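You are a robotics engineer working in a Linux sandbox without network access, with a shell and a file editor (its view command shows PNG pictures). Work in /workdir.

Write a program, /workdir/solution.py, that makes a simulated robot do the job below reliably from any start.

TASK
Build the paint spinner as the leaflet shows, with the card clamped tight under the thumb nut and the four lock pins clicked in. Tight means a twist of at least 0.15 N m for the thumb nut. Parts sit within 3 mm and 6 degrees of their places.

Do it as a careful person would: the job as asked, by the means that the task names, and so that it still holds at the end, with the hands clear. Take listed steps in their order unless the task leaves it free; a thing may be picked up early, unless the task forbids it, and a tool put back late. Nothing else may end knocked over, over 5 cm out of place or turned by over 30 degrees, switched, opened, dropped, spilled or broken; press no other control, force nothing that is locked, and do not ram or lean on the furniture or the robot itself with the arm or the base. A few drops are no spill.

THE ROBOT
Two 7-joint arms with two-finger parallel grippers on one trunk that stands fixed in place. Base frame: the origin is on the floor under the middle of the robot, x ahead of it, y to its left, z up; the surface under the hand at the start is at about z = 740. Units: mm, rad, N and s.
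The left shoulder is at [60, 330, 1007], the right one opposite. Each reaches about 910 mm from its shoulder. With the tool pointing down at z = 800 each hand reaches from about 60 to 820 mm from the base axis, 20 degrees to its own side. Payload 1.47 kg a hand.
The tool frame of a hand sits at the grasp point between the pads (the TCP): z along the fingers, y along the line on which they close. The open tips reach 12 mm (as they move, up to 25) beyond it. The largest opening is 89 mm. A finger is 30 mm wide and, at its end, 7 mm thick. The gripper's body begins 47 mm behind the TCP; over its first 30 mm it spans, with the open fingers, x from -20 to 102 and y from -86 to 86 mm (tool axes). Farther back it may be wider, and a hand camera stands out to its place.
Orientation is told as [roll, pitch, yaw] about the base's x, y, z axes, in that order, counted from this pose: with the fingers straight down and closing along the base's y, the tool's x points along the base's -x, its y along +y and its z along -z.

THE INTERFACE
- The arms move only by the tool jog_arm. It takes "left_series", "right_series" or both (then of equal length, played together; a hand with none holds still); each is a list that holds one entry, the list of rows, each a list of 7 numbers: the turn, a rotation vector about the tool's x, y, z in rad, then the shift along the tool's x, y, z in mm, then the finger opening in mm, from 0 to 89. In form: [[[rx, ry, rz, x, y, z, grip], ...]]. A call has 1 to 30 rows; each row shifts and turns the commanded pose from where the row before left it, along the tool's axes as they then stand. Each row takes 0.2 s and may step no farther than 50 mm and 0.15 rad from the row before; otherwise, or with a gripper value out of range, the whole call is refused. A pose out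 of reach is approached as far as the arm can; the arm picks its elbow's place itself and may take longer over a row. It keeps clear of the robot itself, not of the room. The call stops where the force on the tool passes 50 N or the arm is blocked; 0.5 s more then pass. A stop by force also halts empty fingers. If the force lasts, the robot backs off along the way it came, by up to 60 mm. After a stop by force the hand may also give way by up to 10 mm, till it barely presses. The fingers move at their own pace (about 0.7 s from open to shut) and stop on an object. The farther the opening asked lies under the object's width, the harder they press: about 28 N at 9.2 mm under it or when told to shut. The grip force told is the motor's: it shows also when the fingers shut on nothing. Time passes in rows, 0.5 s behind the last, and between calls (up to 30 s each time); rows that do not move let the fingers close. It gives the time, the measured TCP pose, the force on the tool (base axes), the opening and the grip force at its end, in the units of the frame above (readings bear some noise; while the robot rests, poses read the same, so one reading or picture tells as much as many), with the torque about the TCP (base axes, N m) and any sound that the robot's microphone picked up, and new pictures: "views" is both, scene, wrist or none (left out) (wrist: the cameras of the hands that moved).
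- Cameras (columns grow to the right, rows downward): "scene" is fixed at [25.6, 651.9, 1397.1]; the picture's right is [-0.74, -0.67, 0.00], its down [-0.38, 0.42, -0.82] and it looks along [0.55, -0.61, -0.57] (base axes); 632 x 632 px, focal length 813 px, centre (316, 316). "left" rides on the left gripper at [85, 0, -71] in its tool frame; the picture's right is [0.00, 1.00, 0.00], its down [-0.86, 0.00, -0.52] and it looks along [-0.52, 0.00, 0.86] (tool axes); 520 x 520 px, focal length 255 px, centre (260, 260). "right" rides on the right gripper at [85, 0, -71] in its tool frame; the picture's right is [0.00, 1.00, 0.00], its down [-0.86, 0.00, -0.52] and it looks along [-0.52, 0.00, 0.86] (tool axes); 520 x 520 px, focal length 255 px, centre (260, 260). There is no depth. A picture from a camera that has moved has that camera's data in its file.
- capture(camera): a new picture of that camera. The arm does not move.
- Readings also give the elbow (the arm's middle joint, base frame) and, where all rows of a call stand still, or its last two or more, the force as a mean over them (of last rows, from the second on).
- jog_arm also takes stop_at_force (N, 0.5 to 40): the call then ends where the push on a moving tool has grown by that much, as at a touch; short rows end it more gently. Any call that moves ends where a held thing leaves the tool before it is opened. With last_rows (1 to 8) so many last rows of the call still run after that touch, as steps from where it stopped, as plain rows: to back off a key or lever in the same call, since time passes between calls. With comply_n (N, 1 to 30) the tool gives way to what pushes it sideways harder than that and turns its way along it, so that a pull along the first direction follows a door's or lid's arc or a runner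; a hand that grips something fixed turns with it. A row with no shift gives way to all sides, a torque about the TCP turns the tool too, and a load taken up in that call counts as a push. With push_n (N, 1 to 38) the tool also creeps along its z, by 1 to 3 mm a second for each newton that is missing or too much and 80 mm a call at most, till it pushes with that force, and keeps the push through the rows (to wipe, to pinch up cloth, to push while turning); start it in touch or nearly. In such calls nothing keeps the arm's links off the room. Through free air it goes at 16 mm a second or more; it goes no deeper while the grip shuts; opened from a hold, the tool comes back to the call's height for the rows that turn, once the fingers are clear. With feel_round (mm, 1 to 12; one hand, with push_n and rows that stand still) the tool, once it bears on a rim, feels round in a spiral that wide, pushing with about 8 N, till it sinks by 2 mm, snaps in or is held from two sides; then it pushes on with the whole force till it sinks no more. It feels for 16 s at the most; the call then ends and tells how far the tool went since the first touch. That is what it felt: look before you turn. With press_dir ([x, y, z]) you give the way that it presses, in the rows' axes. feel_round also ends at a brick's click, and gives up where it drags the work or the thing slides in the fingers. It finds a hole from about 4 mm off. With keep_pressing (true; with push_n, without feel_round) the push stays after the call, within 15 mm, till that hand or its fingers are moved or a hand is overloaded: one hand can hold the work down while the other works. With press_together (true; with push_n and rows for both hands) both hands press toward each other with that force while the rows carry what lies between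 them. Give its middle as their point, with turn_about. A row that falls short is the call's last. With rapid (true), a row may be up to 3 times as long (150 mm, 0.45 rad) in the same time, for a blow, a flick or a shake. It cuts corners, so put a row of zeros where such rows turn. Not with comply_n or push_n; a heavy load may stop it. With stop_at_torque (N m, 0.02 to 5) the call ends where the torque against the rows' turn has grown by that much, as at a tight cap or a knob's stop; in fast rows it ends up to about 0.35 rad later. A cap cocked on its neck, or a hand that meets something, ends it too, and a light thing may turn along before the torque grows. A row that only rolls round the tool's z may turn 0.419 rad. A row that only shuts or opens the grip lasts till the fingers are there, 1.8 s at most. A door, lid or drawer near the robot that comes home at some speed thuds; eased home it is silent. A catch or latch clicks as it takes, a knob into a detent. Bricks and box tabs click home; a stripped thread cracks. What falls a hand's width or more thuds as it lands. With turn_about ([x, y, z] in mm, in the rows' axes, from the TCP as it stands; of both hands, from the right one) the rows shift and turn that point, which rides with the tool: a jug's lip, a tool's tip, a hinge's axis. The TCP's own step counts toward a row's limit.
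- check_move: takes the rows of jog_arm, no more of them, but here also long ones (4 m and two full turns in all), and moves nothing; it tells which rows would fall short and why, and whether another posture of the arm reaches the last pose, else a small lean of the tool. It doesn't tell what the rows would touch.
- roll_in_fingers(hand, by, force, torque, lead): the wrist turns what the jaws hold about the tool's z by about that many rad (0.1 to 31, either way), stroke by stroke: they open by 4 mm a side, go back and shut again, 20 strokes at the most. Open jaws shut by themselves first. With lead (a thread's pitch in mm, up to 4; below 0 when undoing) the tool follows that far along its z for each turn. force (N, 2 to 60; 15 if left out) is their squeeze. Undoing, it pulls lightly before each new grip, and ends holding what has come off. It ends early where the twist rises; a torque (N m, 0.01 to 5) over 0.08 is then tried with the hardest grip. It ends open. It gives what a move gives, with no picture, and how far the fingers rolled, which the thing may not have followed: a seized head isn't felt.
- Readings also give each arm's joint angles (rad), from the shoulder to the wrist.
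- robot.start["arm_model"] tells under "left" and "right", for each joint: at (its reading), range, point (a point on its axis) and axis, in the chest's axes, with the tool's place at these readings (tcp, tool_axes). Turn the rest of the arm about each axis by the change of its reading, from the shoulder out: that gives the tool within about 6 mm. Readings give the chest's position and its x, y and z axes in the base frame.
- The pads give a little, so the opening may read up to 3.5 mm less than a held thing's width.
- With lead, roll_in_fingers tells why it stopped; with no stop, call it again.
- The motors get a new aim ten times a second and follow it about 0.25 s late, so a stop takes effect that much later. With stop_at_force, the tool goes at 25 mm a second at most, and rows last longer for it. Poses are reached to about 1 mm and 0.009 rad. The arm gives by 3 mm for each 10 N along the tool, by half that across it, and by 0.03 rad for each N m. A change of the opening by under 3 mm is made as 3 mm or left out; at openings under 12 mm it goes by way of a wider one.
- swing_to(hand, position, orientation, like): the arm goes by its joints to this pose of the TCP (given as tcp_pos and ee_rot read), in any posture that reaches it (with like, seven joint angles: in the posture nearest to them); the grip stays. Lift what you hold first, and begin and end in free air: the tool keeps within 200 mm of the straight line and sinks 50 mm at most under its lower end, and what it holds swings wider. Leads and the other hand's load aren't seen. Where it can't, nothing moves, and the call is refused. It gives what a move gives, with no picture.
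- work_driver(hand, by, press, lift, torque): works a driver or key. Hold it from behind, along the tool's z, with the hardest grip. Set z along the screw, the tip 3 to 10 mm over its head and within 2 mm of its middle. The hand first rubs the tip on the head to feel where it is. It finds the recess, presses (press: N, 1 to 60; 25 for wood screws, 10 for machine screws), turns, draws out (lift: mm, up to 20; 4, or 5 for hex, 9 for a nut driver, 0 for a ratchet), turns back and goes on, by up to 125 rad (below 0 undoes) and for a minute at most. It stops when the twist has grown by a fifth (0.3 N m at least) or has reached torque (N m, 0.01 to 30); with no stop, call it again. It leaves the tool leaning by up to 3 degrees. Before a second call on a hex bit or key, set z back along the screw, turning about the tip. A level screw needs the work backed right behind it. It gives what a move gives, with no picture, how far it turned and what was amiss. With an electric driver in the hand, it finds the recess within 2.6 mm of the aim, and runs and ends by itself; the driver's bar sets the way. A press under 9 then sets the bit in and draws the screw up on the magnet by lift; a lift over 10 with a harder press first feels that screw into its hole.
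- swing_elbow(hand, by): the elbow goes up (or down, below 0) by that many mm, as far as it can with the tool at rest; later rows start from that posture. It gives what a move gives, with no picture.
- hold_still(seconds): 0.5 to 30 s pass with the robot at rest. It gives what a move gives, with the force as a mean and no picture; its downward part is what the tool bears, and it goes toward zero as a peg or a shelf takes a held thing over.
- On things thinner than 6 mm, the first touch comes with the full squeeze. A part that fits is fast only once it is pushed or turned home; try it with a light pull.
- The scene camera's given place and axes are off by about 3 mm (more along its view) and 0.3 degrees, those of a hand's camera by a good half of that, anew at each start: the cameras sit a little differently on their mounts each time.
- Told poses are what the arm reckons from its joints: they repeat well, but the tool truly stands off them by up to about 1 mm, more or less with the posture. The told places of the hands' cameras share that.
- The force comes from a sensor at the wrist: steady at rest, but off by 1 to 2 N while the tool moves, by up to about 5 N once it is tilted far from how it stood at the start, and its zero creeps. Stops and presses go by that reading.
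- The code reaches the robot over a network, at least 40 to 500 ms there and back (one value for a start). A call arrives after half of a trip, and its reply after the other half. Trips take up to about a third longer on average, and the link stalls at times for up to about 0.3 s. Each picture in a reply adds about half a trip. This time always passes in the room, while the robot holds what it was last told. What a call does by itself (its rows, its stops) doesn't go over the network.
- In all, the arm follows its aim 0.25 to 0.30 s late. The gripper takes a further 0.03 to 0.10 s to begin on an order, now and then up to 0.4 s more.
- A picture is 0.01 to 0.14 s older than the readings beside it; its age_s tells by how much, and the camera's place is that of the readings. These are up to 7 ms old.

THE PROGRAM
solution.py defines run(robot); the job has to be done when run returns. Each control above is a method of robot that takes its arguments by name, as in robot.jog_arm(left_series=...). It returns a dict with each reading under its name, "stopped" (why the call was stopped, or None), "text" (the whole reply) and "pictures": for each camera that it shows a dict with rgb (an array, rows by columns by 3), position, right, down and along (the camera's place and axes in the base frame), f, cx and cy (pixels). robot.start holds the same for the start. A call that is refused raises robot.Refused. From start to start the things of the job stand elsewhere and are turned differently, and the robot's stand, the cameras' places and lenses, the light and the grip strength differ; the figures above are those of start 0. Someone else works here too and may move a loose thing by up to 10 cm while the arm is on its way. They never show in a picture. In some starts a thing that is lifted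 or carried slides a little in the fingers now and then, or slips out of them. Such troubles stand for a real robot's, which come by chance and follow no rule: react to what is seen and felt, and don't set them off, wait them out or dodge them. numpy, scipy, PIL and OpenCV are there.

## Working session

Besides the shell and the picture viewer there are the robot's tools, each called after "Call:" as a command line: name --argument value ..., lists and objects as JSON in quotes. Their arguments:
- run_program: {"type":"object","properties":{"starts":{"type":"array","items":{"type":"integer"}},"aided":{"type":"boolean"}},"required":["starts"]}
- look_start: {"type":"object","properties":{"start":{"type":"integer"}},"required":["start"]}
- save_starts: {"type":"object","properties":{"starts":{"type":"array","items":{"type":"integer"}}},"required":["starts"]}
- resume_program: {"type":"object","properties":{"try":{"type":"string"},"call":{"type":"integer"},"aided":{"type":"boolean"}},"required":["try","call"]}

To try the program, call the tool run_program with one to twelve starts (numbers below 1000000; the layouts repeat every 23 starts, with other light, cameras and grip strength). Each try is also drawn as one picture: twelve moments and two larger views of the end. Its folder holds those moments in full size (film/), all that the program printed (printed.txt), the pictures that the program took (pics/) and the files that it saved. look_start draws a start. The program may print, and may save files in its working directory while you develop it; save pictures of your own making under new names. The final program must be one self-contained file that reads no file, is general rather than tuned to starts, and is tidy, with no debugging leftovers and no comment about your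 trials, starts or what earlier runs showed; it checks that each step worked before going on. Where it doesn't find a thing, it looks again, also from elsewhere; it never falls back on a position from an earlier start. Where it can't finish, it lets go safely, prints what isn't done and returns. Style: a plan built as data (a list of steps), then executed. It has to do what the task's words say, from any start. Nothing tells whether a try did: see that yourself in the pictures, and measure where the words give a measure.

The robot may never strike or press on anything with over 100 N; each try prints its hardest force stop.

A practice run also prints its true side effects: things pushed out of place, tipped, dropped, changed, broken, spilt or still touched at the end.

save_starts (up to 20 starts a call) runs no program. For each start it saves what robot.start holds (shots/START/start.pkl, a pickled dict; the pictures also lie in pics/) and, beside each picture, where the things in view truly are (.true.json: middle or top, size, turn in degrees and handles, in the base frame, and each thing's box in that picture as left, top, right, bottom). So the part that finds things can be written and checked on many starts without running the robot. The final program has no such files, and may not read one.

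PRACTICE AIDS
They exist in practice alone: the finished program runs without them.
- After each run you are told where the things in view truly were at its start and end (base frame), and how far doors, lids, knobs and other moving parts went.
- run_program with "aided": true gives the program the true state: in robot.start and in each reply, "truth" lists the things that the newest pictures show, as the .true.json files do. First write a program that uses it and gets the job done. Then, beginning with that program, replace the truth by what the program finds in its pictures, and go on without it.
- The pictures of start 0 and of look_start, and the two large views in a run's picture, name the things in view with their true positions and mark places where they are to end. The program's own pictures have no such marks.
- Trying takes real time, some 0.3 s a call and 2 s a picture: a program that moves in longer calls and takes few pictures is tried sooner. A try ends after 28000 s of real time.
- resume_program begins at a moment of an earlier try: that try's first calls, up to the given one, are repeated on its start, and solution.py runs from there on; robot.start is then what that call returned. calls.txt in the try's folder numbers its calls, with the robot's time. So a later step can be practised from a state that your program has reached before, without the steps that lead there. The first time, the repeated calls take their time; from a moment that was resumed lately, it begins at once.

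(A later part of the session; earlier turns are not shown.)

```bash
cd /workdir; cat dev/p6_handling.py
```

```text
# ---------------------------------------------------------------- choosing where a hand works

# opening and width of the grip, height of the fingertips on the part, its height on the
# spinner, and how far above that it first meets the part below
Part = namedtuple("Part", "opening width tips seat entry")
PARTS = {
    "base": Part(50, 36.0, 25.0, 0.0, 0.0),
    "tub": Part(22, 4.6, 13.0, 22.0, 12.0),
    "bearing": Part(34, 23.6, 2.0, 34.0, 22.0),
    "platter": Part(24, 11.6, 19.0, 44.0, 12.0),
    "card": Part(20, 0.0, 0.0, 60.8, 17.0),
    "nut": Part(43, 31.8, 3.0, 73.0, 5.0),
    "collar": Part(22, 4.6, 21.0, 47.0, 5.5),
    "pin": Part(18, 4.8, -4.6, 56.5, PIN_SHANK),
}
EASY_STRETCH, FULL_STRETCH = 0.97, 0.99
CRAMPED = {16: 0.0, 10: 3.0, 6: 10.0, 3: 30.0}
COMPASS = np.arange(24) * rad(15)


def strain(stretch):
    return 250 * max(0.0, stretch - 0.9, 4 * stretch - 3.81)


class Stance:
    """A pose in which a hand might work; it gets there from p + way_in."""

    def __init__(self, hand, p, rot, opening, cost=0.0, way_in=None, width=0.0, goal=None):
        self.hand, self.p, self.rot, self.opening = hand, p, rot, opening
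        self.cost, self.width, self.goal = cost, width, goal
        self.way_in = 30 * UP if way_in is None else way_in

    def points(self):
        points = gripper_points(round(self.opening)) @ self.rot.T + self.p
        return np.vstack([points, points + self.way_in]) if self.way_in[2] < 20 else points

    def effort(self, limit):
        """Grows with the arm's stretch and twist; None if the pose is out of reach."""
        hand = self.hand
        stretch = max(hand.chain.stretch(p, self.rot) for p in (self.p, self.p + self.way_in))
        if stretch > limit or hand.chain.is_folded(self.p + self.way_in, self.rot):
            return None
        ahead = unit(level_part(self.p - hand.chain.shoulder))
        return (self.cost + strain(stretch) - 2.5 * self.rot[:, 0] @ ahead -
                0.02 * hand.outward * self.p[1] - 10 * hand.is_at(self.p + self.way_in, self.rot, 12))

    def suits_joints(self):
        joints, miss = self.hand.chain.posture(self.p, self.rot)
        return miss < 2 and abs(joints[5]) > WRIST_BEND and abs(joints[6]) < 2.97


def ranked(stances, relief, penalty=lambda stance: 0.0, stretch=FULL_STRETCH):
    """The stances that are in reach and touch nothing, best first."""
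    rated = []
    for stance in stances:
        effort = stance.effort(stretch)
        room = effort is not None and relief.room(stance.points())
        if room:
            rated.append((effort + CRAMPED[room] + penalty(stance), stance))
    rated.sort(key=lambda pair: pair[0])
    return (stance for _, stance in rated if stance.suits_joints())


def choose(stances, relief, **options):
    return next(ranked(stances, relief, **options), None)


def pinch(hand, thing, point, camera_side, lean, part, cost=0.0):
    """A grasp from above on a point of a thing, leaning about the line on which the jaws close."""
    rot = tool_axes(camera_side, lean)
    corner = point + part.tips * UP - heading(camera_side) * (
        min(15.0, 3.5 / math.tan(lean) - 3.5) if lean else 15.0)
    p = corner - rot @ vec(-15, 0, tip_reach(np.clip(19, part.width, part.opening)))
    rot = thing.rot @ rot
    way_in = -rot[:, 2] * (thing.shape.whole.top - part.tips + 20) / math.cos(lean)
    return Stance(hand, thing.p + thing.rot @ p, rot, part.opening, cost + 35 * lean, way_in, part.width)


def shank_grasps(hands, pin):
    """The grasps that leave a lying pin's head free for the other hand."""
    return [pinch(hand, pin, vec(16.5, 0, 0), side, 0.0, PARTS["pin"], cost)
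            for hand in hands for side, cost in ((math.pi, 0), (0.0, 10))]


def grasps(hands, thing):
    """All the ways to take a thing from above."""
    part = PARTS[thing.kind]
    if thing.kind in ("tub", "collar"):
        holds = [(64.5 * heading(a + off), a + off + side * QUARTER, part, 10 * abs(off))
                 for a in COMPASS[::6] for off in (0, -0.3, 0.3) for side in (1, -1)]
    elif thing.kind == "pin":
        across, along = part._replace(opening=23, width=13), part._replace(opening=31, width=21)
        holds = ([(vec(-5.5, 0, 0), side, across, 0) for side in (0, math.pi)] +
                 [(vec(-0.6, 0, 0), side, along, 10) for side in (QUARTER, -QUARTER)])
    else:
        holds = [(np.zeros(3), side, part, 0) for side in COMPASS[::6 if thing.kind == "base" else 1]]
    ways = [(0, rad(lean)) for lean in (0, 14, 28, 42)]
    if thing.shape.radius < 20:
        ways += [(9, 0.0), (-9, 0.0)]
    return [pinch(hand, thing, point + off * heading(side), side, lean, grip, cost + abs(off))
            for hand in hands for point, side, grip, cost in holds for off, lean in ways]


def placings(hand, kind, p, yaw=0.0, cost=0.0, step=rad(30), lift=30.0):
    """The stances that put a hand's load level at p, in each turn that looks the same."""
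    goals = [Thing(kind, p, spin(yaw + a)) for a in np.arange(0, 6.28, step)]
    return [Stance(hand, *hand.pose_for(goal), hand.load_width + 10, cost, lift * UP, goal=goal)
            for goal in goals]


def distance_to(thing, p):
    """How far a point on the table is from a thing's outline."""
    hull = cv2.convexHull(thing.whole().corners()[:, :2].astype(np.float32))
    return -cv2.pointPolygonTest(hull, (float(p[0]), float(p[1])), True)


# ---------------------------------------------------------------- handling things

# x, y to the hand's own side, z and lean in degrees of the poses that overlook the table
OUTLOOKS = ((470, 260, 1020, 12), (660, 220, 1020, 28))
CLOSER_OUTLOOKS = ((440, 380, 930, 10), (620, 380, 930, 20), (700, 200, 950, 35),
                   (560, 90, 930, 10), (420, 130, 930, 0))
ROUTES = ((30, False), (55, False), (80, False), (110, False), (80, True), (110, True),
          (150, False), (150, True), (210, True))
FEELING_ROUND = ((0, 0), (1, 0), (-1, 0), (0, 1), (0, -1), (2, 0), (-2, 0),
                 (1, 1), (-1, -1), (1, -1), (-1, 1), (3, 0), (-3, 0))


def outlook(hand, x, y, z, lean):
    return vec(x, y * hand.outward, z), tool_axes(0.0, rad(lean))


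class Worker:
    """Finds, takes, carries and puts down things."""

    def __init__(self, robot):
        self.rig = Rig(robot)
        self.hands = self.rig.hands
        self.bench = Bench(self.hands)
        self.keep_free = []
        self.in_the_works = []

    def way(self, hand, p, rot):
        """Poses that take a hand up, over everything on the table, and down to a pose."""
        relief = self.bench.relief()
        body = gripper_points(round(hand.opening if hand.load else hand.grip))
        if hand.load:
            body = np.vstack([body, hand.load.whole().corners()])
        for height, round_about in ROUTES:
            start, end = (vec(*at[:2], max(at[2], TABLE + height - (body @ axes[2]).min()))
                          for at, axes in ((hand.aim, hand.aim_rot), (p, rot)))
            detour = [(vec(min(at[0], 580), *at[1:]), axes)
                      for at, axes in ((start, hand.aim_rot), (end, rot)) if round_about]
            poses = hand.route([(start, hand.aim_rot)] * 3 + detour + [(end, rot)])
            across = [(at, axes) for at, axes in poses if at[2] > min(start[2], end[2]) - 0.1
                      and (at[2] > start[2] - 0.1 or length((at - start)[:2]) > 0.1)]
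            if all(relief.room(body @ axes.T + at - 12 * UP) >= 10 for at, axes in across):
                return poses + poses_between((end, rot), (p, rot), 25.0)
        raise Trouble(f"the {hand.side} hand has no free way")

    def travel(self, hand, p, rot):
        """Takes a hand to a pose; it turns by its joints where rows would wind the arm up."""
        if hand.rot[:, 2] @ rot[:, 2] < math.cos(rad(50)):
            with contextlib.suppress(Refusal):
                self.swing_over(hand, p, rot)
        hand.follow(self.way(hand, p, rot))
        if angle_between(hand.rot, rot) > 0.15:
            self.swing_over(hand, p, rot)
            hand.follow(self.way(hand, p, rot))

    def swing_over(self, hand, p, rot):
        """Lifts a hand well clear and swings it to above a pose."""
        start, end = (vec(min(at[0], 580), at[1], max(at[2], TABLE + 210)) for at in (hand.aim, p))
        hand.follow(self.way(hand, start, hand.aim_rot))
        hand.swing(end, rot)

    def park(self, hand):
        """Takes a hand out of the other's way, and untwists its arm."""
        pose = outlook(hand, 500, 420, 960, 0)
        if not hand.is_at(*pose, within=20):
            self.travel(hand, *pose)
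        if hand.twisted:
            hand.swing(*pose)

    def overlook(self, hand, outlooks):
        views = []
        for place in outlooks:
            self.travel(hand, *outlook(hand, *place))
            views.append(hand.look())
        return views

    def find(self, kind):
        """A loose thing of a kind; looks again, from more and more places, if none is known."""
        for outlooks in (OUTLOOKS, CLOSER_OUTLOOKS):
            for hand in self.hands:
                if not self.bench.of(kind):
                    self.park(hand.other)
                    self.bench.review(self.overlook(hand, outlooks))
            if not self.bench.of(kind) and self.bench.of("platter") and kind in ("bearing", "pin"):
                self.set_aside(self.bench.of("platter")[0])
        if not self.bench.of(kind):
            raise Trouble(f"the {kind} is not to be seen")
        return self.bench.of(kind)[0]

    def sight(self, hand, thing):
        """Measures a thing and its neighbours from close by; looks round if it isn't as it was."""
        view = hand.look()
        there = self.bench.measure(view, thing)
        tipped = thing.kind == "pin" and self.tip_over(hand, view, thing)
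        if there and not tipped:
            self.bench.measure_around(view, thing)
            return
        self.bench.things.remove(thing)
        above = vec(min(thing.p[0] - 20, 660), thing.p[1], TABLE + 210)
        self.travel(hand, above, tool_axes(0.0, rad(20)))
        self.bench.review([hand.look()])
        raise Trouble(f"the {thing.kind} {'stood on its head' if tipped else 'is not where it was'}")

    def tip_over(self, hand, view, pin):
        """Pushes a pin over if the view shows it standing on its head; tells whether it did."""
        guess = slide_onto(view, Thing("standing pin", vec(*pin.p[:2], TABLE)), 30)
        standing = fit([view], guess, reaches=(8, 5, 3, 2, 2))
        if standing.quality < max(0.6, pin.quality + 0.1):
            return False
        p = standing.p + (18 + tip_reach(0)) * UP
        pushes = [(rot, sign * rot[:, 1]) for rot in map(tool_axes, COMPASS) for sign in (1, -1)]
        stance = self.make_way([Stance(hand, p + 12 * way, rot, 0, way_in=-30 * way)
                                for rot, way in pushes], but=[pin])
        hand.grip = 0.0
        self.travel(hand, stance.p + stance.way_in + 15 * UP, stance.rot)
        hand.settle(stance.p + stance.way_in, stance.rot)
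        hand.move(stance.p, pace=4.0, stop_at_force=4.0)
        hand.shift(25 * UP)
        return True

    def make_way(self, stances, but=()):
        """The best of the stances, after setting aside what has to go for it."""
        stance = choose(stances, self.bench.relief(self.bench.all(but)))
        if stance:
            return stance
        loose = [thing for thing in self.bench.things
                 if thing.kind in MOVABLE and thing not in (*but, *self.in_the_works)]
        reliefs = {thing: self.bench.relief([thing]) for thing in loose}

        def blockers(stance):
            points = stance.points()
            return [thing for thing in loose if reliefs[thing].room(points) < 6]

        stance = choose(stances, self.bench.relief(self.bench.all([*but, *loose])),
                        penalty=lambda stance: 40 * len(blockers(stance)))
        if not stance:
            raise Trouble("no hand can get at it")
        points = stance.points()
        lane = Thing("lane", np.zeros(3), shape=Shape("dark", [points[points[:, 2] < TABLE + 70]]))
        for thing in blockers(stance):
            self.set_aside(thing, keep_free=[lane])
        return stance

    def take(self, thing, ways=grasps, hands=None):
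        """Picks a thing up; gives the hand that holds it."""
        self.in_the_works.append(thing)
        hand = None
        for _ in range(6):
            stance = self.make_way(ways(hands or self.hands, thing), but=[thing])
            above = stance.p + stance.way_in
            if stance.hand is hand and hand.is_at(above, stance.rot, within=8):
                break
            hand = stance.hand
            self.park(hand.other)
            hand.grip = stance.opening
            self.travel(hand, above, stance.rot)
            self.sight(hand, thing)
        else:
            raise Trouble(f"the {thing.kind} looks different each time")
        self.in_the_works.remove(thing)
        hand.grip = stance.opening
        hand.settle(above, stance.rot, within=1.0)
        if hand.move(stance.p, pace=5.0, stop_at_force=5.0):
            hand.move(above, pace=15.0)
            raise Trouble(f"the fingers met something at the {thing.kind}")
        hand.settle(stance.p, stance.rot, within=0.8)
        if abs(hand.set_grip(0) - stance.width) > 2.5:
            hand.set_grip(stance.opening)
            hand.move(above, pace=15.0)
            raise Trouble(f"the fingers missed the {thing.kind}")
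        centring = hand.rot[:, 1] * (hand.rot[:, 1] @ (hand.p - stance.p))
        self.note_load(hand, thing.at(thing.p + centring))
        self.bench.things.remove(thing)
        hand.shift(22 * UP, pace=8.0)
        self.feel_load(hand)
        return hand

    @staticmethod
    def feel_load(hand):
        if hand.opening < hand.load_width - 3.0:
            kind, hand.load = hand.load.kind, None
            raise Trouble(f"the {kind} slipped out of the fingers")

    @staticmethod
    def note_load(hand, thing):
        """Measures how a thing sits in the fingers that have just shut on it."""
        seen = fit([hand.look()], thing, (2, 0.6, 0, 0, 0, 0), (5, 3, 2, 2), hand.rot)
        hand.hold(seen if seen.quality > 0.3 else thing)
        hand.load_width, hand.load.quality = hand.opening, seen.quality

    def check_load(self, hand, view):
        """Corrects from a view how far the load has slid down in the fingers, or turned in them."""
        self.feel_load(hand)
        load, clear = hand.held(), hand.load.quality
        side = hand.rot[:, 1]
        across = unit(np.cross(side, UP))
        frame = np.c_[across, side, np.cross(across, side)]
        seen = max((fit([view], load.at(load.p - slid * frame[:, 2]), (0.05, 0.2, 3, 0, 0, 0),
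                        (5, 3, 2, 2), frame) for slid in (0, 3, 6, 9)),
                   key=lambda found: found.quality - 0.01 * length(found.p - load.p))
        if seen.quality < 0.6 * clear:
            seen = fit([view], load, (6, 0.6, 6, 0.01, 0.2, 0.05), (20, 12, 6, 3, 2, 2), frame)
        if seen.quality > max(0.3, 0.6 * clear) and length(seen.p - load.p) > 1.0:
            hand.hold(seen)
            hand.load.quality = clear

    @staticmethod
    def let_go(hand, way_out=None):
        """Opens the fingers and draws them back; gives the thing as it was left."""
        thing = hand.held()
        hand.set_grip(max(hand.opening + 10, 13))
        hand.load = None
        hand.shift(-40 * hand.rot[:, 2] if way_out is None else way_out, pace=10.0)
        return thing

    def set_down(self, hand, stance):
        """Puts the load on the table."""
        if not stance:
            raise Trouble(f"there is no room for the {hand.load.kind}")
        self.travel(hand, stance.p + stance.way_in, stance.rot)
        view = hand.look()
        self.check_load(hand, view)
        self.bench.review([view])
        if not self.bench.relief().room(stance.goal.whole().corners() + 2 * UP):
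            raise Trouble(f"something lies where the {hand.load.kind} was to go")
        p, rot = hand.pose_for(stance.goal)
        hand.settle(p + 8 * UP, rot, within=0.6)
        hand.shift(-16 * UP, pace=1.5, stop_at_force=3.0)
        self.feel_load(hand)
        thing = stance.goal.at(vec(*self.let_go(hand).p[:2], stance.goal.p[2]))
        self.bench.things.append(thing)
        return thing

    def put_aside(self, hand, keep_free=(), ways=grasps, takers=None):
        """Puts the load on a free place where one of the takers gets at it in one of the ways."""
        thing, spots, takers = hand.held(), [], takers or self.hands
        for xy, room in self.bench.free_spots(thing.shape.whole.radius, [*self.keep_free, *keep_free]):
            p = vec(*xy, level_of(thing.kind))
            stretch = min(taker.chain.stretch(p + 70 * UP, FINGERS_DOWN) for taker in takers)
            if 0.45 < stretch < 0.93 and hand.chain.stretch(p + 50 * UP, hand.rot) < 1.05:
                spots.append((max(0.0, 65 - room) + 0.06 * thing.distance(p), p))
        spots.sort(key=lambda spot: spot[0])
        stances = [stance for cost, p in spots[:60]
                   for stance in placings(hand, thing.kind, p, cost=cost, step=rad(45))]
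        relief = self.bench.relief()
        return self.set_down(hand, next((stance for stance in ranked(stances, relief)
                                         if choose(ways(takers, stance.goal), relief)), None))

    def lay_down(self, hand):
        """Lowers a load, however it is held, till it touches a free part of the table."""
        if not hand.load:
            return
        height = TABLE + max(hand.load.whole().corners()[:, 2].max(), tip_reach(19)) + 8
        stance = choose([Stance(hand, vec(*xy, height), tool_axes(0.0), 30, 0.05 * hand.held().distance(vec(*xy, 0)))
                         for xy, _ in self.bench.free_spots(70, self.keep_free)], self.bench.relief())
        if not stance:
            raise Trouble(f"there is no room for the {hand.load.kind}")
        self.park(hand.other)
        self.travel(hand, stance.p, stance.rot)
        hand.shift(-12 * UP, pace=1.5, stop_at_force=2.0)
        self.let_go(hand)

    def set_aside(self, thing, keep_free=(), **next_use):
        return self.put_aside(self.take(thing), [thing.at(thing.p), *keep_free], **next_use)

    def lower_in(self, hand, goal, entry, engaged=3.0, force=3.0):
        """Lowers the load toward its goal, feeling round for the way in.

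        It is in when it has sunk by engaged below the entry.
        """
        for along, across in FEELING_ROUND:
            p, rot = hand.pose_for(goal)
            ahead = unit(level_part(rot[:, 0]))
            hand.settle(p + along * ahead + across * np.cross(UP, ahead) + (entry + 2.5) * UP, rot)
            if not hand.shift(-8 * UP, pace=0.5, stop_at_force=force, comply_n=1.0):
                hand.shift(-(entry - 2) * UP, pace=1.0, stop_at_force=force, comply_n=1.0)
            self.feel_load(hand)
            if hand.held().p[2] > goal.p[2] + entry - engaged and goal.kind != "card":
                self.check_load(hand, hand.look())
            if hand.held().p[2] < goal.p[2] + entry - engaged:
                return
            hand.shift(4 * UP, pace=2.0)
        raise Trouble(f"the {goal.kind} does not go in")
```

```bash
cd /workdir; cat dev/p7_build.py
```

```text
# ---------------------------------------------------------------- building the spinner

SITE_RADIUS = 105.0
THREAD_LEAD, NUT_DOWN = 1.75, 62.2
STROKE = 5.4
LOOSE, TIGHT_ENOUGH, TIGHT = 0.07, 0.175, 0.2
OFF_WALL = 8.0
HARDEST_PUSH = 44.0
HAND_OVER = vec(490, 0, 915)
LUGS = {"far left": rad(45), "far right": rad(-45), "near left": rad(135), "near right": rad(-135)}
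OPPOSITE = dict(zip(LUGS, reversed(LUGS)))


def card_grasps(hands, card):
    """Flat grasps with one finger under the card's edge where it stands out from its rest."""
    part, dip, stances = PARTS["card"], rad(34), []
    for hand, toward, sign in itertools.product(hands, COMPASS, (1, -1)):
        rot, way = flat_axes(toward, dip, sign), heading(toward)
        edge = card.p - 51.5 * way - UP
        p = (edge + rot[:, 2] * (15.5 - tip_reach(part.opening)) +
             (math.sin(dip) * way + math.cos(dip) * UP) * part.opening / 2)
        stances.append(Stance(hand, p, rot, part.opening, 15 * hand.outward * way[1], -22 * way))
    return stances


def brake_stances(hands, card):
    """Flat poses in which a shut fingertip bears on the card near its edge."""
    dip, stances = rad(16), []
    for hand, toward, sign in itertools.product(hands, COMPASS, (1, -1)):
        rot, way = flat_axes(toward, dip, sign), heading(toward)
        p = (card.p + 1.2 * UP - 44.5 * way - rot[:, 2] * tip_reach(0) +
             (math.sin(dip) * way + math.cos(dip) * UP) * 6.5)
        if hand.outward * way[1] < -0.5:
            stances.append(Stance(hand, p, rot, 0, 15 * hand.outward * way[1], 12 * UP - 30 * way))
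    return stances


class Builder(Worker):
    """The steps of the job."""

    def __init__(self, robot):
        super().__init__(robot)
        self.site = None

    def seat_of(self, kind, turned=0.0):
        """A part where it belongs on the spinner."""
        tub = self.bench.part("tub") or self.bench.part("base")
        middle = tub if kind == "collar" else self.bench.part("base")
        return Thing(kind, vec(*middle.p[:2], TABLE + PARTS[kind].seat), spin(tub.yaw + turned))

    def watch_spinner(self, hand):
        """Looks at the spinner, and at the load if there is one."""
        other = hand.other
        view = hand.look().behind([gripper_at(other.p, other.rot, other.opening)], grow=4)
        if hand.load:
            self.check_load(hand, view)
        if not self.bench.follow_spinner(view):
            raise Trouble("the spinner is not to be seen")
        return view

    def confirm(self, view, goal):
        """Checks that a view shows a part at its goal, and counts it to the spinner."""
        seen = fit([view], goal, (3, 3, 2, 0.03, 0.03, 0.05), (8, 5, 3, 2, 2))
        if seen.quality < 0.35:
            raise Trouble(f"the {goal.kind} is not to be seen on the spinner")
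        if length(seen.p - goal.p) > 2.8 or angle_between(seen.rot, goal.rot) > rad(4):
            self.bench.things.append(seen)
            raise Trouble(f"the {goal.kind} does not sit right")
        level = fit([view], goal.at(vec(*seen.p[:2], goal.p[2])), reaches=(3, 2, 2))
        self.bench.built.append(level)

    # ---- getting ready

    def survey(self):
        for hand in self.hands:
            hand.move(*outlook(hand, *OUTLOOKS[0]))
        views = []
        for hand in self.hands:
            hand.align_camera([outlook(hand, 640, y, 1020, 28) for y in (340, 260)])
            for place in OUTLOOKS[::-1]:
                hand.move(*outlook(hand, *place))
                views.append(hand.look())
        self.bench.low, self.bench.high = table_extent(views)
        leaflet = find_leaflet(views, self.bench.on_table)
        if leaflet is None:
            raise Trouble("the leaflet is not to be seen")
        self.bench.things = [leaflet]
        self.bench.review(views)
        for kind in ("pin holder", "card", "base"):
            self.find(kind)

    def site_cost(self, p):
        """How awkward it is to build at a place; None if the spinner can't stand there."""
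        stretch = max(hand.chain.stretch(p + vec(lug, lug * hand.outward, 100), FINGERS_DOWN)
                      for hand in self.hands for lug in (0, 63))
        edge = p[0] - self.bench.low[0]
        if stretch > FULL_STRETCH or edge < 66:
            return None
        cost = strain(stretch) + 0.1 * abs(p[1]) + 0.6 * max(0.0, 100 - edge)
        for thing in self.bench.things:
            gap = distance_to(thing, p)
            if thing.kind in MOVABLE:
                cost += 20 * (gap < SITE_RADIUS and thing.kind != "base")
            elif thing.kind in ("card", "leaflet"):
                lugs_gap = min(distance_to(thing, p + HOLE_RADIUS * heading(a)) for a in LUGS.values())
                if gap < 78 or lugs_gap < 20:
                    return None
                cost += max(0.0, 100 - gap)
            elif gap < 64:
                return None
        return cost

    def choose_site(self):
        """Picks a place for the spinner that both hands reach and that needs little clearing."""
        places = [vec(x, y, TABLE) for x in range(440, 700, 5) for y in range(-260, 261, 10)]
        sites = [(cost, p) for p in places if (cost := self.site_cost(p)) is not None]
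        if not sites:
            raise Trouble("there is no room to build")
        self.site = min(sites, key=lambda site: site[0])[1]

    def is_in_the_way(self, thing, site, margin):
        """Whether a thing lies on the site, or where the spinner will keep the hands from it."""
        gap, height = distance_to(thing, site), min(90.0, PARTS[thing.kind].seat + 35)
        if not margin < gap < 260:
            return gap <= margin
        spinner = Thing("spinner", site, shape=Shape("dark", [prism(circle(margin - 18), 0, height)]))
        fixed = [other for other in self.bench.things if other.kind not in MOVABLE]
        stances = grasps(self.hands, thing)
        return (not choose(stances, self.bench.relief([spinner, *fixed]), stretch=EASY_STRETCH)
                and choose(stances, self.bench.relief(fixed)) is not None)

    def clear_site(self, but):
        base = self.bench.part("base")
        site, margin = (base.p, SITE_RADIUS - 12) if base else (self.site, SITE_RADIUS)
        self.keep_free = [Thing("site", site, shape=Shape("dark", [prism(circle(135), 0, 90)]))]
        for thing in sorted(self.bench.things, key=lambda thing: -thing.shape.whole.top):
            if (thing.kind in MOVABLE and thing.kind != but and thing in self.bench.things
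                    and self.is_in_the_way(thing, site, margin)):
                self.set_aside(thing)

    # ---- the parts, bottom up

    def place_base(self):
        self.clear_site(but="base")
        hand = self.take(self.find("base"))
        stances = placings(hand, "base", self.site, step=QUARTER)
        base = self.set_down(hand, choose(stances, self.bench.relief()))
        self.sight(hand, base)
        if base.distance(self.site) > 8:
            raise Trouble("the base is not on its place")
        self.bench.things.remove(base)
        self.bench.built.append(base)

    def seat(self, kind):
        """Puts a part that is held from above on the spinner."""
        if kind == "tub":
            self.clear_site(but="tub")
        part, hand = PARTS[kind], self.take(self.find(kind))
        goal = self.seat_of(kind)
        stance = choose(placings(hand, kind, goal.p, goal.yaw, step=goal.shape.period or rad(15), lift=60),
                        self.bench.relief(self.bench.things))
        if not stance:
            raise Trouble(f"the {hand.side} hand can't bring the {kind} to the spinner")
        turned = stance.goal.yaw - goal.yaw
        aside = 2 * level_part(stance.goal.p - stance.p) if goal.shape.period else np.zeros(3)
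        self.travel(hand, stance.p + aside + (part.entry + 45) * UP, stance.rot)
        self.watch_spinner(hand)
        p, rot = hand.pose_for(self.seat_of(kind, turned))
        self.travel(hand, p + (part.entry + 45) * UP, rot)
        hand.move(p + (part.entry + 8) * UP, pace=15.0)
        self.check_load(hand, hand.look())
        self.lower_in(hand, self.seat_of(kind, turned), part.entry, min(3.5, part.entry / 2))
        self.let_go(hand, 45 * UP)
        view = hand.look() if goal.shape.period else self.watch_spinner(hand)
        self.confirm(view, self.seat_of(kind, turned))

    def take_card(self, hand):
        card = self.find("card")
        self.park(hand.other)
        hand.grip = 0.0
        self.travel(hand, card.p + vec(-55, 0, 100), tool_axes(0.0))
        self.sight(hand, card)
        stance = self.make_way(card_grasps([hand], card), but=[card, *self.bench.of("card rest")])
        hand.grip = stance.opening
        self.travel(hand, stance.p + stance.way_in + 12 * UP, stance.rot)
        hand.move(stance.p + stance.way_in, pace=4.0, stop_at_force=4.0)
        hand.settle(stance.p + stance.way_in, stance.rot)
        if card.distance(fit([hand.look()], card, reaches=(12, 6, 3, 2)).p) > 5:
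            raise Trouble("the card is not where it was")
        hand.move(stance.p, pace=3.0, stop_at_force=3.0)
        hand.set_grip(0)
        start, rot = hand.aim, hand.aim_rot
        level = unit(np.cross(rot[:, 2], UP))
        hand.play([(start + 28 * t * UP, turn(level * rad(16) * t) @ rot) for t in np.linspace(0.1, 1, 10)])
        hand.move(hand.aim + 40 * UP, turn(level * rad(8)) @ hand.aim_rot)
        hand.load, hand.load_width = card_in_fingers(rot), 0.0
        self.bench.things.remove(card)

    def place_card(self):
        """One hand threads the card on the stud while the other's camera guides it."""
        hand = next((hand for hand in self.hands if hand.load), None)
        if hand is None:
            card = self.find("card")
            hand = self.make_way(card_grasps(self.hands, card), but=[card, *self.bench.of("card rest")]).hand
            self.take_card(hand)
        viewer, goal = hand.other, self.seat_of("card")
        stances = []
        for toward, sign in itertools.product(COMPASS, (1, -1)):
            rot = flat_axes(toward, rad(10), sign)
            if rot[2] @ hand.load.rot[:, 2] > 0 and hand.outward * math.sin(toward) < -0.5:
                stances.append(Stance(hand, goal.p - rot @ hand.load.p, rot, 13,
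                                      15 * hand.outward * math.sin(toward), 40 * UP))
        stance = self.make_way(stances, but=self.bench.built)
        way = unit(level_part(stance.rot[:, 2]))
        rot = tool_axes(azimuth_of(-way), rad(25))
        self.park(viewer)
        self.travel(hand, stance.p - 110 * way + 45 * UP, stance.rot)
        viewer.grip = 0.0
        self.travel(viewer, vec(*goal.p[:2], TABLE + 240) + 45 * way - rot @ viewer.mount, rot)
        view = self.watch_spinner(viewer)
        platter = fit([view.behind([hand.held()])], self.bench.part("platter"))
        goal.p[:2] = platter.p[:2]
        hand.move(goal.p - stance.rot @ hand.load.p + 45 * UP)
        for _ in range(2):
            hand.settle(goal.p - stance.rot @ hand.load.p + 26 * UP, stance.rot)
            view = viewer.look().behind([gripper_at(hand.p, hand.rot, 0)], grow=5)
            seen = fit([view], hand.held(), (6, 6, 3, 0.05, 0.05, 0.05), (16, 8, 4, 2, 2))
            if seen.quality < 0.4:
                hand.load = None
                raise Trouble("the card is not in the fingers")
            hand.hold(seen)
        self.lower_in(hand, goal.at(goal.p + 6 * UP, stance.rot @ hand.load.rot), 13.0, 8.0, force=2.0)
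        self.let_go(hand, -30 * way)
        hand.shift(-20 * way + 40 * UP)
        self.confirm(viewer.look(), goal)

    def watch_nut(self, hand):
        """Measures the nut on the stud, and gives it."""
        view, nut = self.watch_spinner(hand), self.bench.part("nut")
        height = fit([view], nut, (0.3, 0.3, 8, 0, 0, 0), (12, 6, 3, 2)).p[2]
        height = next((end for end in (TABLE + NUT_DOWN, TABLE + PARTS["nut"].seat)
                       if abs(end - height) < 3.5), height)
        seen = fit([view], nut.at(vec(*nut.p[:2], height)), reaches=(4, 2, 2))
        if seen.quality < 0.35:
            raise Trouble("the nut is not to be seen on the stud")
        nut.p = seen.p
        return nut

    def tighten_nut(self):
        """One hand keeps the platter from spinning while the other screws the nut down."""
        brake = self.make_way(brake_stances(self.hands, self.bench.part("card")), but=self.bench.built)
        holder, turner = brake.hand, brake.hand.other
        self.park(turner)
        holder.grip, turner.grip = 0.0, 40.0
        self.travel(holder, brake.p + brake.way_in, brake.rot)
        self.travel(turner, self.bench.part("nut").p + 60 * UP, tool_axes(0.0))
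        card = self.bench.part("card")
        brake.p = brake.p - card.p
        nut = self.watch_nut(turner)
        brake.p = brake.p + card.p
        holder.move(brake.p + brake.way_in)
        holder.move(brake.p + 5 * UP, pace=6.0, stop_at_force=4.0)
        twist = 0.0
        for push in (9.0, 11.0, 13.0, 15.0):
            if twist < LOOSE:
                self.run_down(turner, brake, nut)
            if twist < TIGHT:
                twist = max(twist, self.pull_tight(turner, brake, nut, push))
        holder.shift(brake.way_in)
        turner.shift(45 * UP)
        if self.watch_nut(turner).p[2] > TABLE + NUT_DOWN or twist < TIGHT_ENOUGH:
            raise Trouble("the nut is not tight")

    @staticmethod
    def grip_nut(turner, brake, nut):
        """Takes hold of the nut, then sets the brake lightly on the card."""
        if abs(turner.set_grip(0) - PARTS["nut"].width) > 2.5:
            raise Trouble("the fingers missed the nut")
        brake.hand.shift(-10 * UP, pace=1.0, stop_at_force=2.0)

    def run_down(self, turner, brake, nut):
        """Turns the nut stroke by stroke till it bears on the card."""
        sense = np.sign(turner.chain.axes[6] @ turner.chain.tool[:, 2])
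        turner.roll(-sense * turner.joints[6] - STROKE / 2)
        home = turner.aim_rot
        for _ in range(16):
            turner.settle(nut.p + (3 + tip_reach(32)) * UP, home, within=0.5)
            self.grip_nut(turner, brake, nut)
            brake.hand.shift(-2 * UP)
            sink = min(THREAD_LEAD * STROKE / (2 * math.pi), nut.p[2] - TABLE - NUT_DOWN)
            stopped = turner.roll(STROKE, sink, stop_at_torque=0.08)
            turned = rotvec_of(home.T @ turner.rot)[2] % (2 * math.pi) if stopped else STROKE
            nut.p[2] -= sink * turned / STROKE
            brake.hand.move(brake.p + 5 * UP)
            turner.set_grip(40)
            turner.roll(-turned)
            if stopped:
                return

    def pull_tight(self, turner, brake, nut, push):
        """Turns the nut on in small steps against a firm brake; gives the twist that it reached."""
        sense = np.sign(turner.chain.axes[6] @ turner.chain.tool[:, 2])
        across = wrap(azimuth_of(turner.aim_rot[:, 1]) - azimuth_of(brake.rot[:, 2]) - 0.25, math.pi)
        turner.roll(wrap(across + sense * turner.joints[6], math.pi) - sense * turner.joints[6])
        middle = nut.p + (3 + tip_reach(32)) * UP
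        turner.settle(middle, turner.aim_rot)
        turner.rest(1.0)
        slack = turner.read("wrist_torque")[2]
        self.grip_nut(turner, brake, nut)
        turner.shift(-3 * UP)
        brake.hand.press(push)
        twists = [0.0]
        while len(twists) < (14 if max(twists) > LOOSE else 7) and min(twists[-2:]) < TIGHT:
            turner.roll(0.08 if twists[-1] < 0.11 else 0.05)
            turner.rest()
            twists.append(turner.read("wrist_torque")[2] - slack)
        brake.hand.shift(18 * UP)
        brake.hand.take_over()
        brake.hand.move(brake.p + 5 * UP)
        turner.settle(middle, turner.aim_rot)
        turner.set_grip(40)
        return max(map(min, twists, twists[1:]))

    # ---- the lock pins

    def hole(self, lug):
        """A lug's hole, and the tool axes with which fingers fit beside the collar's wall there."""
        collar = self.bench.part("collar")
        azimuth = LUGS[lug] + wrap(collar.yaw, QUARTER)
        spared = np.clip(np.clip(azimuth, -2.05, 2.05) - azimuth, -0.3, 0.3)
        return (vec(*collar.p[:2], TABLE + PARTS["pin"].seat) + HOLE_RADIUS * heading(azimuth),
                tool_axes(azimuth + spared))

    def pin_in(self, lug):
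        hole = self.hole(lug)[0]
        return next((thing for thing in self.bench.built
                     if thing.kind == "pin" and thing.distance(hole) < 10), None)

    def fetch_pin(self, hand):
        """Takes a pin by its shank, first bringing one into the hand's reach if need be."""
        self.find("pin")
        for ways, hands in ((shank_grasps, [hand]), (grasps, self.hands)):
            stances = {stance: pin for pin in self.bench.of("pin") for stance in ways(hands, pin)}
            stance = choose(stances, self.bench.relief([t for t in self.bench.all() if t.kind != "pin"]))
            if stance:
                pin = stances[stance]
                if ways is grasps:
                    pin = self.set_aside(pin, ways=shank_grasps, takers=[hand])
                return self.take(pin, shank_grasps, [hand])
        raise Trouble("no hand can get at a pin")

    def pass_pin(self, giver):
        """Hands a pin over, so that the other hand holds it by its head, shank ahead."""
        taker = giver.other
        rot = tool_axes(np.sign(giver.load.rot[0, 0]) * giver.outward * QUARTER, rad(45), -giver.outward * QUARTER)
        self.travel(giver, HAND_OVER - rot @ giver.load.p, rot)
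        self.check_load(giver, giver.look())
        pin = giver.held()

        def pose(back=0.0, aside=0.0):
            rot = tool_axes(0.0, rad(45), giver.outward * QUARTER)
            rot = turn_between(rot[:, 2], pin.rot[:, 0]) @ rot
            return pin.p + rot @ vec(OFF_WALL - aside, 0, -2.3 - tip_reach(13) - back), rot

        taker.grip = 26.0
        self.travel(taker, *pose(35, 70))
        views = [taker.look()]
        taker.move(*pose(25))
        views.append(taker.look())
        pin = fit(views, pin, (4, 4, 4, 0.03, 0.03, 0.03), (12, 6, 3, 2, 2))
        if pin.quality < 0.35:
            raise Trouble("the pin is not to be seen in the other hand")
        taker.move(*pose(12), pace=8.0)
        if taker.move(*pose(), pace=3.0, stop_at_force=4.0):
            raise Trouble("the fingers met something at the pin")
        taker.settle(*pose())
        if abs(taker.set_grip(0) - 13) > 2.5:
            taker.set_grip(26)
            taker.move(*pose(35))
            raise Trouble("the fingers missed the pin's head")
        self.let_go(giver)
        self.note_load(taker, pin)
        self.park(giver)

    def touch_lug(self, hand, lug):
        """Sets shut fingertips on a lug, or on the pin in it, ready to push."""
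        hole, rot = self.hole(lug)
        offset = OFF_WALL * rot[:, 0] + tip_reach(0) * UP
        hand.grip = 22.0
        if not hand.is_at(hole + offset + 40 * UP, rot, within=15):
            self.travel(hand, hole + offset + 40 * UP, rot)
        view, pin = self.watch_spinner(hand), self.pin_in(lug)
        top = self.hole(lug)[0]
        if pin:
            seen = fit([view], pin, (1, 1, 2, 0.02, 0.02, 0), (8, 5, 3, 2, 2))
            if seen.quality < 0.3:
                self.bench.built.remove(pin)
                raise Trouble(f"the {lug} pin is not in its hole")
            top = vec(*top[:2], pin.p[2] + PIN_HEAD)
        hand.set_grip(0)
        hand.settle(top + offset + 3 * UP, rot)
        push = Push(hand)
        if not hand.shift(-8 * UP, pace=0.5, stop_at_force=1.5):
            raise Trouble(f"the fingers missed the {lug} lug")
        return push

    def bear_down(self, push, brace, force, lowest):
        """Pushes till a force, a height or a snap, the brace keeping the tub from tipping.

        Tells whether the hand was still sinking at the end.
        """
        heights = [push.hand.p[2]] * 3
        while len(heights) < 30 and push.force[2] < force:
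            now = push.force[2]
            reply = self.rig.move_together({push.hand: push.aim_for(now + (4 if 1 < now < 38 else 2.5)),
                                            brace.hand: brace.aim_for(0.5 * now + 2.5)})
            heights.append(push.hand.p[2])
            if "snap" in reply["text"] or heights[-1] < lowest:
                return True
            if reply["stopped"]:
                break
        return heights[-3] - heights[-1] > 0.3

    def ease_off(self, *pushes):
        self.rig.move_together({push.hand: (push.hand.p, push.rot) for push in pushes})

    def stand_pin(self, hand, lug):
        """Starts the pin that a hand holds in a lug's hole; gives the brace on the opposite lug."""
        def pose():
            hole, rot = self.hole(lug)
            axes = rot @ hand.load.rot
            return hand.pose_for(Thing("pin", hole, turn_between(axes[:, 0], -UP) @ axes))

        p, rot = pose()
        self.travel(hand, p + 55 * UP, rot)
        brace = self.touch_lug(hand.other, OPPOSITE[lug])
        self.watch_spinner(hand)
        hand.move(pose()[0] + 20 * UP, pace=12.0)
        self.watch_spinner(hand)
        p, rot = pose()
        hand.settle(p + (PIN_SHANK + 2) * UP, rot)
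        push = Push(hand)
        for radius in (0.0, 1.5, 2.0, 2.5, 2.0, 3.0):
            if radius:
                self.bear_down(push, brace, 4.5, p[2] + 2.5)
                push.feel_round(radius)
            sinking = self.bear_down(push, brace, 24.0, p[2] + 2.5)
            self.ease_off(push, brace)
            self.feel_load(hand)
            if sinking and hand.p[2] < p[2] + PIN_SHANK - 2.5:
                self.bench.built.append(self.let_go(hand, 30 * UP))
                return brace
        for each in self.hands:
            each.shift(40 * UP)
        raise Trouble("the pin does not go in")

    def lock(self, lug):
        """Puts a pin in a lug and presses it till it clicks."""
        hand, snaps = self.hands[SIDES.index(lug.split()[1])], self.rig.snaps
        if self.pin_in(lug):
            brace = self.touch_lug(hand.other, OPPOSITE[lug])
        else:
            if not hand.load:
                self.pass_pin(self.fetch_pin(hand.other))
            brace = self.stand_pin(hand, lug)
        push = self.touch_lug(hand, lug)
        pin, home = self.pin_in(lug), self.hole(lug)[0][2]
        force = HARDEST_PUSH if self.rig.snaps == snaps else 8.0
        self.bear_down(push, brace, force, home + PIN_HEAD + tip_reach(0) - 1.5)
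        self.ease_off(push, brace)
        pin.p[2] = max(home, hand.p[2] - tip_reach(0) - PIN_HEAD)
        for each in self.hands:
            each.shift(40 * UP)
        if pin.p[2] > home + 1.8:
            raise Trouble("the pin has not clicked in")

    # ---- after troubles, and at the end

    def recover(self):
        """Frees the hands after a step went wrong; what can't be put down as it lay stays in them."""
        self.in_the_works = []
        for hand in self.hands:
            hand.take_over()
            if hand.load and hand.opening < hand.load_width - 3:
                hand.load = None
            if not hand.load and hand.opening > hand.grip + 2:
                hand.set_grip(min(hand.opening + 10, WIDE_OPEN))
        for hand in self.hands:
            if hand.load and hand.load.rot[2, 2] < -0.5:
                self.park(hand.other)
                self.put_aside(hand)
            if hand.twisted and not hand.load and self.site is not None:
                self.park(hand)

    def give_up(self):
        """Puts down what the hands hold and takes them away, as far as that works."""
        loaded = [hand for hand in self.hands if hand.load]
        for action, arguments in (Builder.recover, ()), *((Builder.lay_down, (hand,)) for hand in loaded), (Builder.withdraw, ()):
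            try:
                action(self, *arguments)
            except Trouble as trouble:
                print(trouble)

    def withdraw(self):
        for hand in self.hands:
            self.park(hand)
        for hand in self.hands:
            self.travel(hand, *outlook(hand, 430, 160, 1020, 0))


def card_in_fingers(rot):
    """The card in the tool frame after a flat grasp with these tool axes."""
    up = vec(0, np.sign(rot[2, 1]), 0)
    return Thing("card", vec(0, 0, 60) - 0.6 * up, turn_between(UP, up))


# ---------------------------------------------------------------- the plan

Step = namedtuple("Step", "name action arguments")
PLAN = [
    Step("look over the table", Builder.survey, ()),
    Step("choose a place to build", Builder.choose_site, ()),
    Step("stand the base there", Builder.place_base, ()),
    Step("put the drip tub on the boss", Builder.seat, ("tub",)),
    Step("put the bearing on the spindle", Builder.seat, ("bearing",)),
    Step("put the platter on the bearing", Builder.seat, ("platter",)),
    Step("put the card on the stud", Builder.place_card, ()),
    Step("put the thumb nut on the stud", Builder.seat, ("nut",)),
    Step("tighten the thumb nut", Builder.tighten_nut, ()),
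    Step("put the splash collar on the tub", Builder.seat, ("collar",)),
    *(Step(f"click a pin into the {lug} lug", Builder.lock, (lug,)) for lug in LUGS),
    Step("take the hands away", Builder.withdraw, ()),
]
ATTEMPTS = 5


def carry_out(builder, step):
    """Does a step, trying again after troubles; tells whether it worked."""
    for _ in range(ATTEMPTS):
        try:
            builder.recover()
            step.action(builder, *step.arguments)
            return True
        except Trouble as trouble:
            print(f"{step.name}: {trouble}")
    return False


def run(robot):
    builder = Builder(robot)
    for index, step in enumerate(PLAN):
        if not carry_out(builder, step):
            builder.give_up()
            print("Not done:", "; ".join(step.name for step in PLAN[index:]))
            return
    print("The paint spinner is built.")
```

```bash
cd /workdir; cat dev/harness.py dev/mk.py dev/ov.py dev/off.py dev/ed.py dev/tt.sh; ls runs | tail -30
```

```text
# ================= DEV HARNESS =================
import pickle, base64, zlib, traceback, time as _time
np.set_printoptions(precision=2, suppress=True, linewidth=200)
_T=open('trace.txt','w'); _LOG=[]; _N=[0]; _TRUTH={}; _B=[None]; _STATES={}
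_NAMES={'spinner base':'base','drip tub':'tub','thrust bearing':'bearing','spinner platter':'platter','spin card':'card','thumb nut':'nut','splash collar':'collar','lock pin':'pin'}
def tr(*a): print(*a,file=_T); _T.flush()
def _pk(t): return None if t is None else (t.kind,t.p.copy(),t.rot.copy(),t.quality)
def _un(d):
    if d is None: return None
    t=Thing(d[0],d[1],d[2]); t.quality=d[3]; return t
_call=Rig.call
def _call2(s,name,**k):
    r=_call(s,name,**k); _N[0]+=1
    new={}
    for t in r.get('truth') or []: new.setdefault(_NAMES.get(t['name'],t['name']),[]).append(t)
    _TRUTH.update(new)
    extra=[l for l in r['text'].split('\n') if l and not l.startswith(('left_','right_','time_s','chest','left joints','right joints','pictures'))]
    if name not in('capture','hold_still'):
        for h in s.hands:
            if h.side+'_series' in k or k.get('hand')==h.side:
                fr=[f.name for f in traceback.extract_stack()[:-1] if f.name not in('jog','_call2','play','<module>','run','carry_out','_carry','_run_code','move')][-3:]
                tr('   %d %.0fs %s %s p%s w%.1f F%s T%s q%s'%(_N[0],s.reading['time_s'],h.side[0],'>'.join(fr),h.p,h.opening,h.read('force'),h.read('wrist_torque'),np.round(h.joints,1)),' | '.join(extra).replace('the force on the tool changed by as much as was asked','F').replace("the commanded pose now lies on the row's line, as far along as the tool got",'')[:120])
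    return r
Rig.call=_call2
_look=Hand.look
def _look2(h):
    v=_look(h); v.tag=len(_LOG)
    _LOG.append(dict(call=_N[0],side=h.side,eye=v.eye,axes=v.axes,f=v.f,centre=v.centre,hand=(h.p,h.rot,h.opening),fits=[],truth=h.rig.reading.get('truth'),by=[f.name for f in traceback.extract_stack()[:-1]][-2:]))
    tr('  look #%d call %d %s q%s'%(v.tag,_N[0],h.side,h.joints))
    return v
Hand.look=_look2
def _err(t):
    c=_TRUTH.get(t.kind)
    if not c: return ''
    c=min(c,key=lambda c:length(t.p[:2]-c['centre'][:2]))
    m=t.p-0.65*t.rot[:,0] if t.kind=='pin' else t.p+t.rot[:,2]*t.shape.whole.top/2
    return ' err %s tilt%s'%(np.round(m-c['centre'],1),c['tilt'])+(' dyaw %.1f'%math.degrees(wrap(t.yaw-rad(c['yaw']),t.shape.period)) if t.shape.period else '')
_fit=fit
def fit(views,guess,*a,**k):
    t=_fit(views,guess,*a,**k); by=[f.name for f in traceback.extract_stack()[:-1] if f.name!='<listcomp>'][-2:]
    if by[-1] not in('search','find_leaflet') and t.kind in SHAPES:
        for v in views:
            if hasattr(v,'tag'): _LOG[v.tag]['fits'].append((_pk(t),_pk(guess),zlib.compress(np.packbits(v.hidden).tobytes()),by[-1]))
        if by[0]!='measure_around': tr('     fit %s %s p%s moved %s turned %.1f tilt %.1f q%.2f%s'%(by[-1],t.kind,t.p,t.p-guess.p,math.degrees(angle_between(t.rot,guess.rot)),math.degrees(t.tilt),t.quality,_err(t)))
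    return t
def _state(b):
    return dict(call=_N[0],things=[_pk(t) for t in b.bench.things],built=[_pk(t) for t in b.bench.built],low=b.bench.low,high=b.bench.high,site=b.site,
        hands=[dict(mount=h.mount,grip=h.grip,load=_pk(h.load),load_width=h.load_width,aim=h.aim,aim_rot=h.aim_rot) for h in b.hands],start=b._start)
_carry_out=carry_out
def carry_out(b,step):
    i=PLAN.index(step)
    if i<FIRST: return True
    if i>LAST: return True
    _STATES[i]=_state(b); t0=_time.time()
    tr('== STEP %d %s (call %d)'%(i,step.name,_N[0]))
    ok=_carry_out(b,step)
    tr('== end %d ok=%s call %d t=%.0f real %.0f'%(i,ok,_N[0],b.rig.reading['time_s'],_time.time()-t0))
    _STATES[i+1]=_state(b)
    if i==0:
        for t in b.bench.things: tr('   thing',t.kind,t.p,'yaw %.0f q%.2f'%(math.degrees(t.yaw),t.quality),_err(t))
    if i==1: tr('   site',b.site)
    return ok
_print=print
def print(*a,**k):
    if 'file' not in k: _print('[%d]'%_N[0],' '.join(map(str,a)).replace('click a pin into the ','').replace('put the ','')[:100]); _print('!!',*a,file=_T)
    else: _print(*a,**k)
_Builder_init=Builder.__init__
def _init(b,robot):
    S=pickle.loads(zlib.decompress(base64.b64decode(STATE))) if STATE else None
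    if S:
        class R:
            def __getattr__(s,n): return getattr(robot,n)
        r=R(); r.start={**S['start'],**robot.start,'pictures':S['start']['pictures']}; _Builder_init(b,r); b._start=S['start']; _N[0]=S['call']
        b.bench.things=[_un(t) for t in S['things']]; b.bench.built=[_un(t) for t in S['built']]; b.bench.low,b.bench.high,b.site=S['low'],S['high'],S['site']
        for h,d in zip(b.hands,S['hands']): h.__dict__.update(d); h.load=_un(d['load'])
        if b.site is not None: b.keep_free=[Thing("site",b.site,shape=Shape("dark",[prism(circle(135),0,90)]))]
    else:
        _Builder_init(b,robot); s=robot.start
        b._start={**{k:s[k] for k in('arm_model','chest position','chest axes')},'pictures':{h:{'position':list(s['pictures'][h]['position'])} for h in SIDES}}
    _B[0]=b
Builder.__init__=_init
_run=run
def run(robot):
    try:
        _run(robot)
        if 'experiment' in globals(): experiment(_B[0])
    except Exception: _print(traceback.format_exc()[-900:]); tr(traceback.format_exc())
    finally:
        pickle.dump(dict(log=_LOG,states=_STATES),open('log.pkl','wb'))
        _print('calls',_N[0],'time',_B[0].rig.reading['time_s'])

_rest=Hand.rest
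def _rest2(h,seconds=0.5):
    r=_rest(h,seconds)
    if traceback.extract_stack()[-2].name=='pull_tight':
        tr('      twist',h.read('wrist_torque'),'holder',h.other.read('force'),h.other.p)
    return r
Hand.rest=_rest2
#!/usr/bin/env python3
"""mk.py [--final] [--last N] [--resume RUN STEP] [--exp file]"""
import sys,pickle,base64,zlib,glob,ast
a=sys.argv[1:]; D='/workdir/dev/'
src=''.join(open(f).read() for f in sorted(glob.glob(D+'p[0-9]_*.py')))
if '--final' not in a:
    first,last,state=0,99,''
    if '--last' in a: last=int(a[a.index('--last')+1])
    if '--resume' in a:
        i=a.index('--resume'); first=int(a[i+2]); S=pickle.load(open(f'/workdir/runs/{a[i+1]}/log.pkl','rb'))['states'][first]
        state=base64.b64encode(zlib.compress(pickle.dumps(S))).decode(); print('resume',a[i+1],'call',S['call'])
    src+=f'\nFIRST,LAST,STATE={first},{last},{state!r}\n'+open(D+'harness.py').read()
    if '--exp' in a: src+=open(D+a[a.index('--exp')+1]).read()
ast.parse(src); open('/workdir/solution.py','w').write(src); print(len(src.split('\n')),'lines')
#!/usr/bin/env python3
"""ov.py RUN cols size look[:fit|:full] ...  -> tmp/a.png"""
import sys,zlib,glob; sys.path.insert(0,'/workdir/dev')
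from ds import *
from mont import mont
from PIL import Image
ns=src('p1_motion','p3_shapes','p4_vision'); globals().update(ns)
def load(run): return pickle.load(open(f'/workdir/runs/{run}/log.pkl','rb'))['log']
def picfile(run,e):
    fs=sorted(glob.glob(f'/workdir/runs/{run}/pics/*_{e["side"]}.png'),key=lambda f:int(f.split('/')[-1].split('_')[0]))
    L=[l for l in load(run) if l['side']==e['side']]
    k=[l['call'] for l in L].index(e['call'])
    return fs[len(fs)-len(L)+k]
def getview(run,e,hid=None):
    rgb=np.array(Image.open(picfile(run,e)).convert('RGB'))
    v=View(dict(rgb=rgb,f=e['f'],cx=e['centre'][0]+.5,cy=e['centre'][1]+.5),e['eye'],e['axes'])
    if hid is not None: v.hidden=np.unpackbits(np.frombuffer(zlib.decompress(hid),np.uint8))[:520*520].reshape(520,520)>0
    else: v.hidden[435:]=True; v=v.behind([gripper_at(*e['hand'],True)],3)
    return v
def un(d): t=Thing(d[0],d[1],d[2]); t.quality=d[3]; return t
if __name__=='__main__':
    run=sys.argv[1]; cols,size=int(sys.argv[2]),int(sys.argv[3]); ims=[];lab=[]
    for a in sys.argv[4:]:
        if '/' in a: run,a=a.split('/')
        L=load(run); k,_,f=a.partition(':'); e=L[int(k)]
        if f=='full' or not e['fits']:
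            ims.append(cv2.resize(getview(run,e).rgb.astype(np.uint8),(size,size),interpolation=cv2.INTER_AREA)); lab.append(a); continue
        for t,g,hid,by in ([e['fits'][int(f)]] if f else e['fits']):
            ims.append(overlay(ns,getview(run,e,hid),[un(t)],size,pad=25)); lab.append(f'{k} {by} {t[0]} {t[3]:.2f}')
    mont(ims,'/workdir/tmp/a.png',cols,labels=lab)
"""offline builder from a saved state"""
import sys,pickle; sys.path.insert(0,'/workdir/dev')
from ds import *
ns=src('p1_motion','p2_hand','p3_shapes','p4_vision','p5_bench','p6_handling','p7_build'); globals().update(ns)
def _un(d):
    if d is None: return None
    t=Thing(d[0],d[1],d[2]); t.quality=d[3]; return t
def offline(run,step):
    S=pickle.load(open(f'/workdir/runs/{run}/log.pkl','rb'))['states'][step]
    class R: pass
    r=R(); r.start=dict(S['start'])
    for side,h in zip(SIDES,S['hands']):
        r.start[side+'_tcp_pos']=h['aim']; r.start[side+'_ee_rot']=Rotation.from_matrix(h['aim_rot']@FINGERS_DOWN).as_euler('xyz'); r.start[side+'_grip_width']=h['grip']
    b=Builder(r)
    b.bench.things=[_un(t) for t in S['things']]; b.bench.built=[_un(t) for t in S['built']]; b.bench.low,b.bench.high,b.site=S['low'],S['high'],S['site']
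    for h,d in zip(b.hands,S['hands']):
        h.__dict__.update(d); h.load=_un(d['load']); b.rig.reading[h.side+'_joint angles']=h.chain.posture(h.aim,h.aim_rot)[0]
    return b
def sub(f,a,b):
    f='/workdir/dev/'+f; s=open(f).read(); assert s.count(a)==1,(f,a,s.count(a)); open(f,'w').write(s.replace(a,b))
def between(f,a,b,new):
    f='/workdir/dev/'+f; s=open(f).read(); assert s.count(a)==1,(f,a,s.count(a)); i=s.index(a); j=s.index(b,i) if b else len(s); open(f,'w').write(s[:i]+new+s[j:])
P1,P2,P3,P4,P5,P6,P7='p1_motion.py p2_hand.py p3_shapes.py p4_vision.py p5_bench.py p6_handling.py p7_build.py'.split()
#!/bin/bash
# tt.sh RUN from-pattern to-pattern [width]
awk "/$2/,/$3/" /workdir/runs/$1/trace.txt | sed 's/T\[[^]]*\]//;s/_run_module_as_main>//;s/  */ /g' | cut -c1-${4:-150}
031_start11
031_start4
031_start6
031_start7
031_start8
031_start9
032_start8
033_start1
033_start10
033_start12
033_start13
033_start14
033_start15
033_start7
033_start9
034_start15
035_start12
035_start16
035_start17
035_start18
035_start19
035_start20
035_start21
035_start7
036_start17
036_start19
036_start21
036_start22
036_start3
036_start8
```

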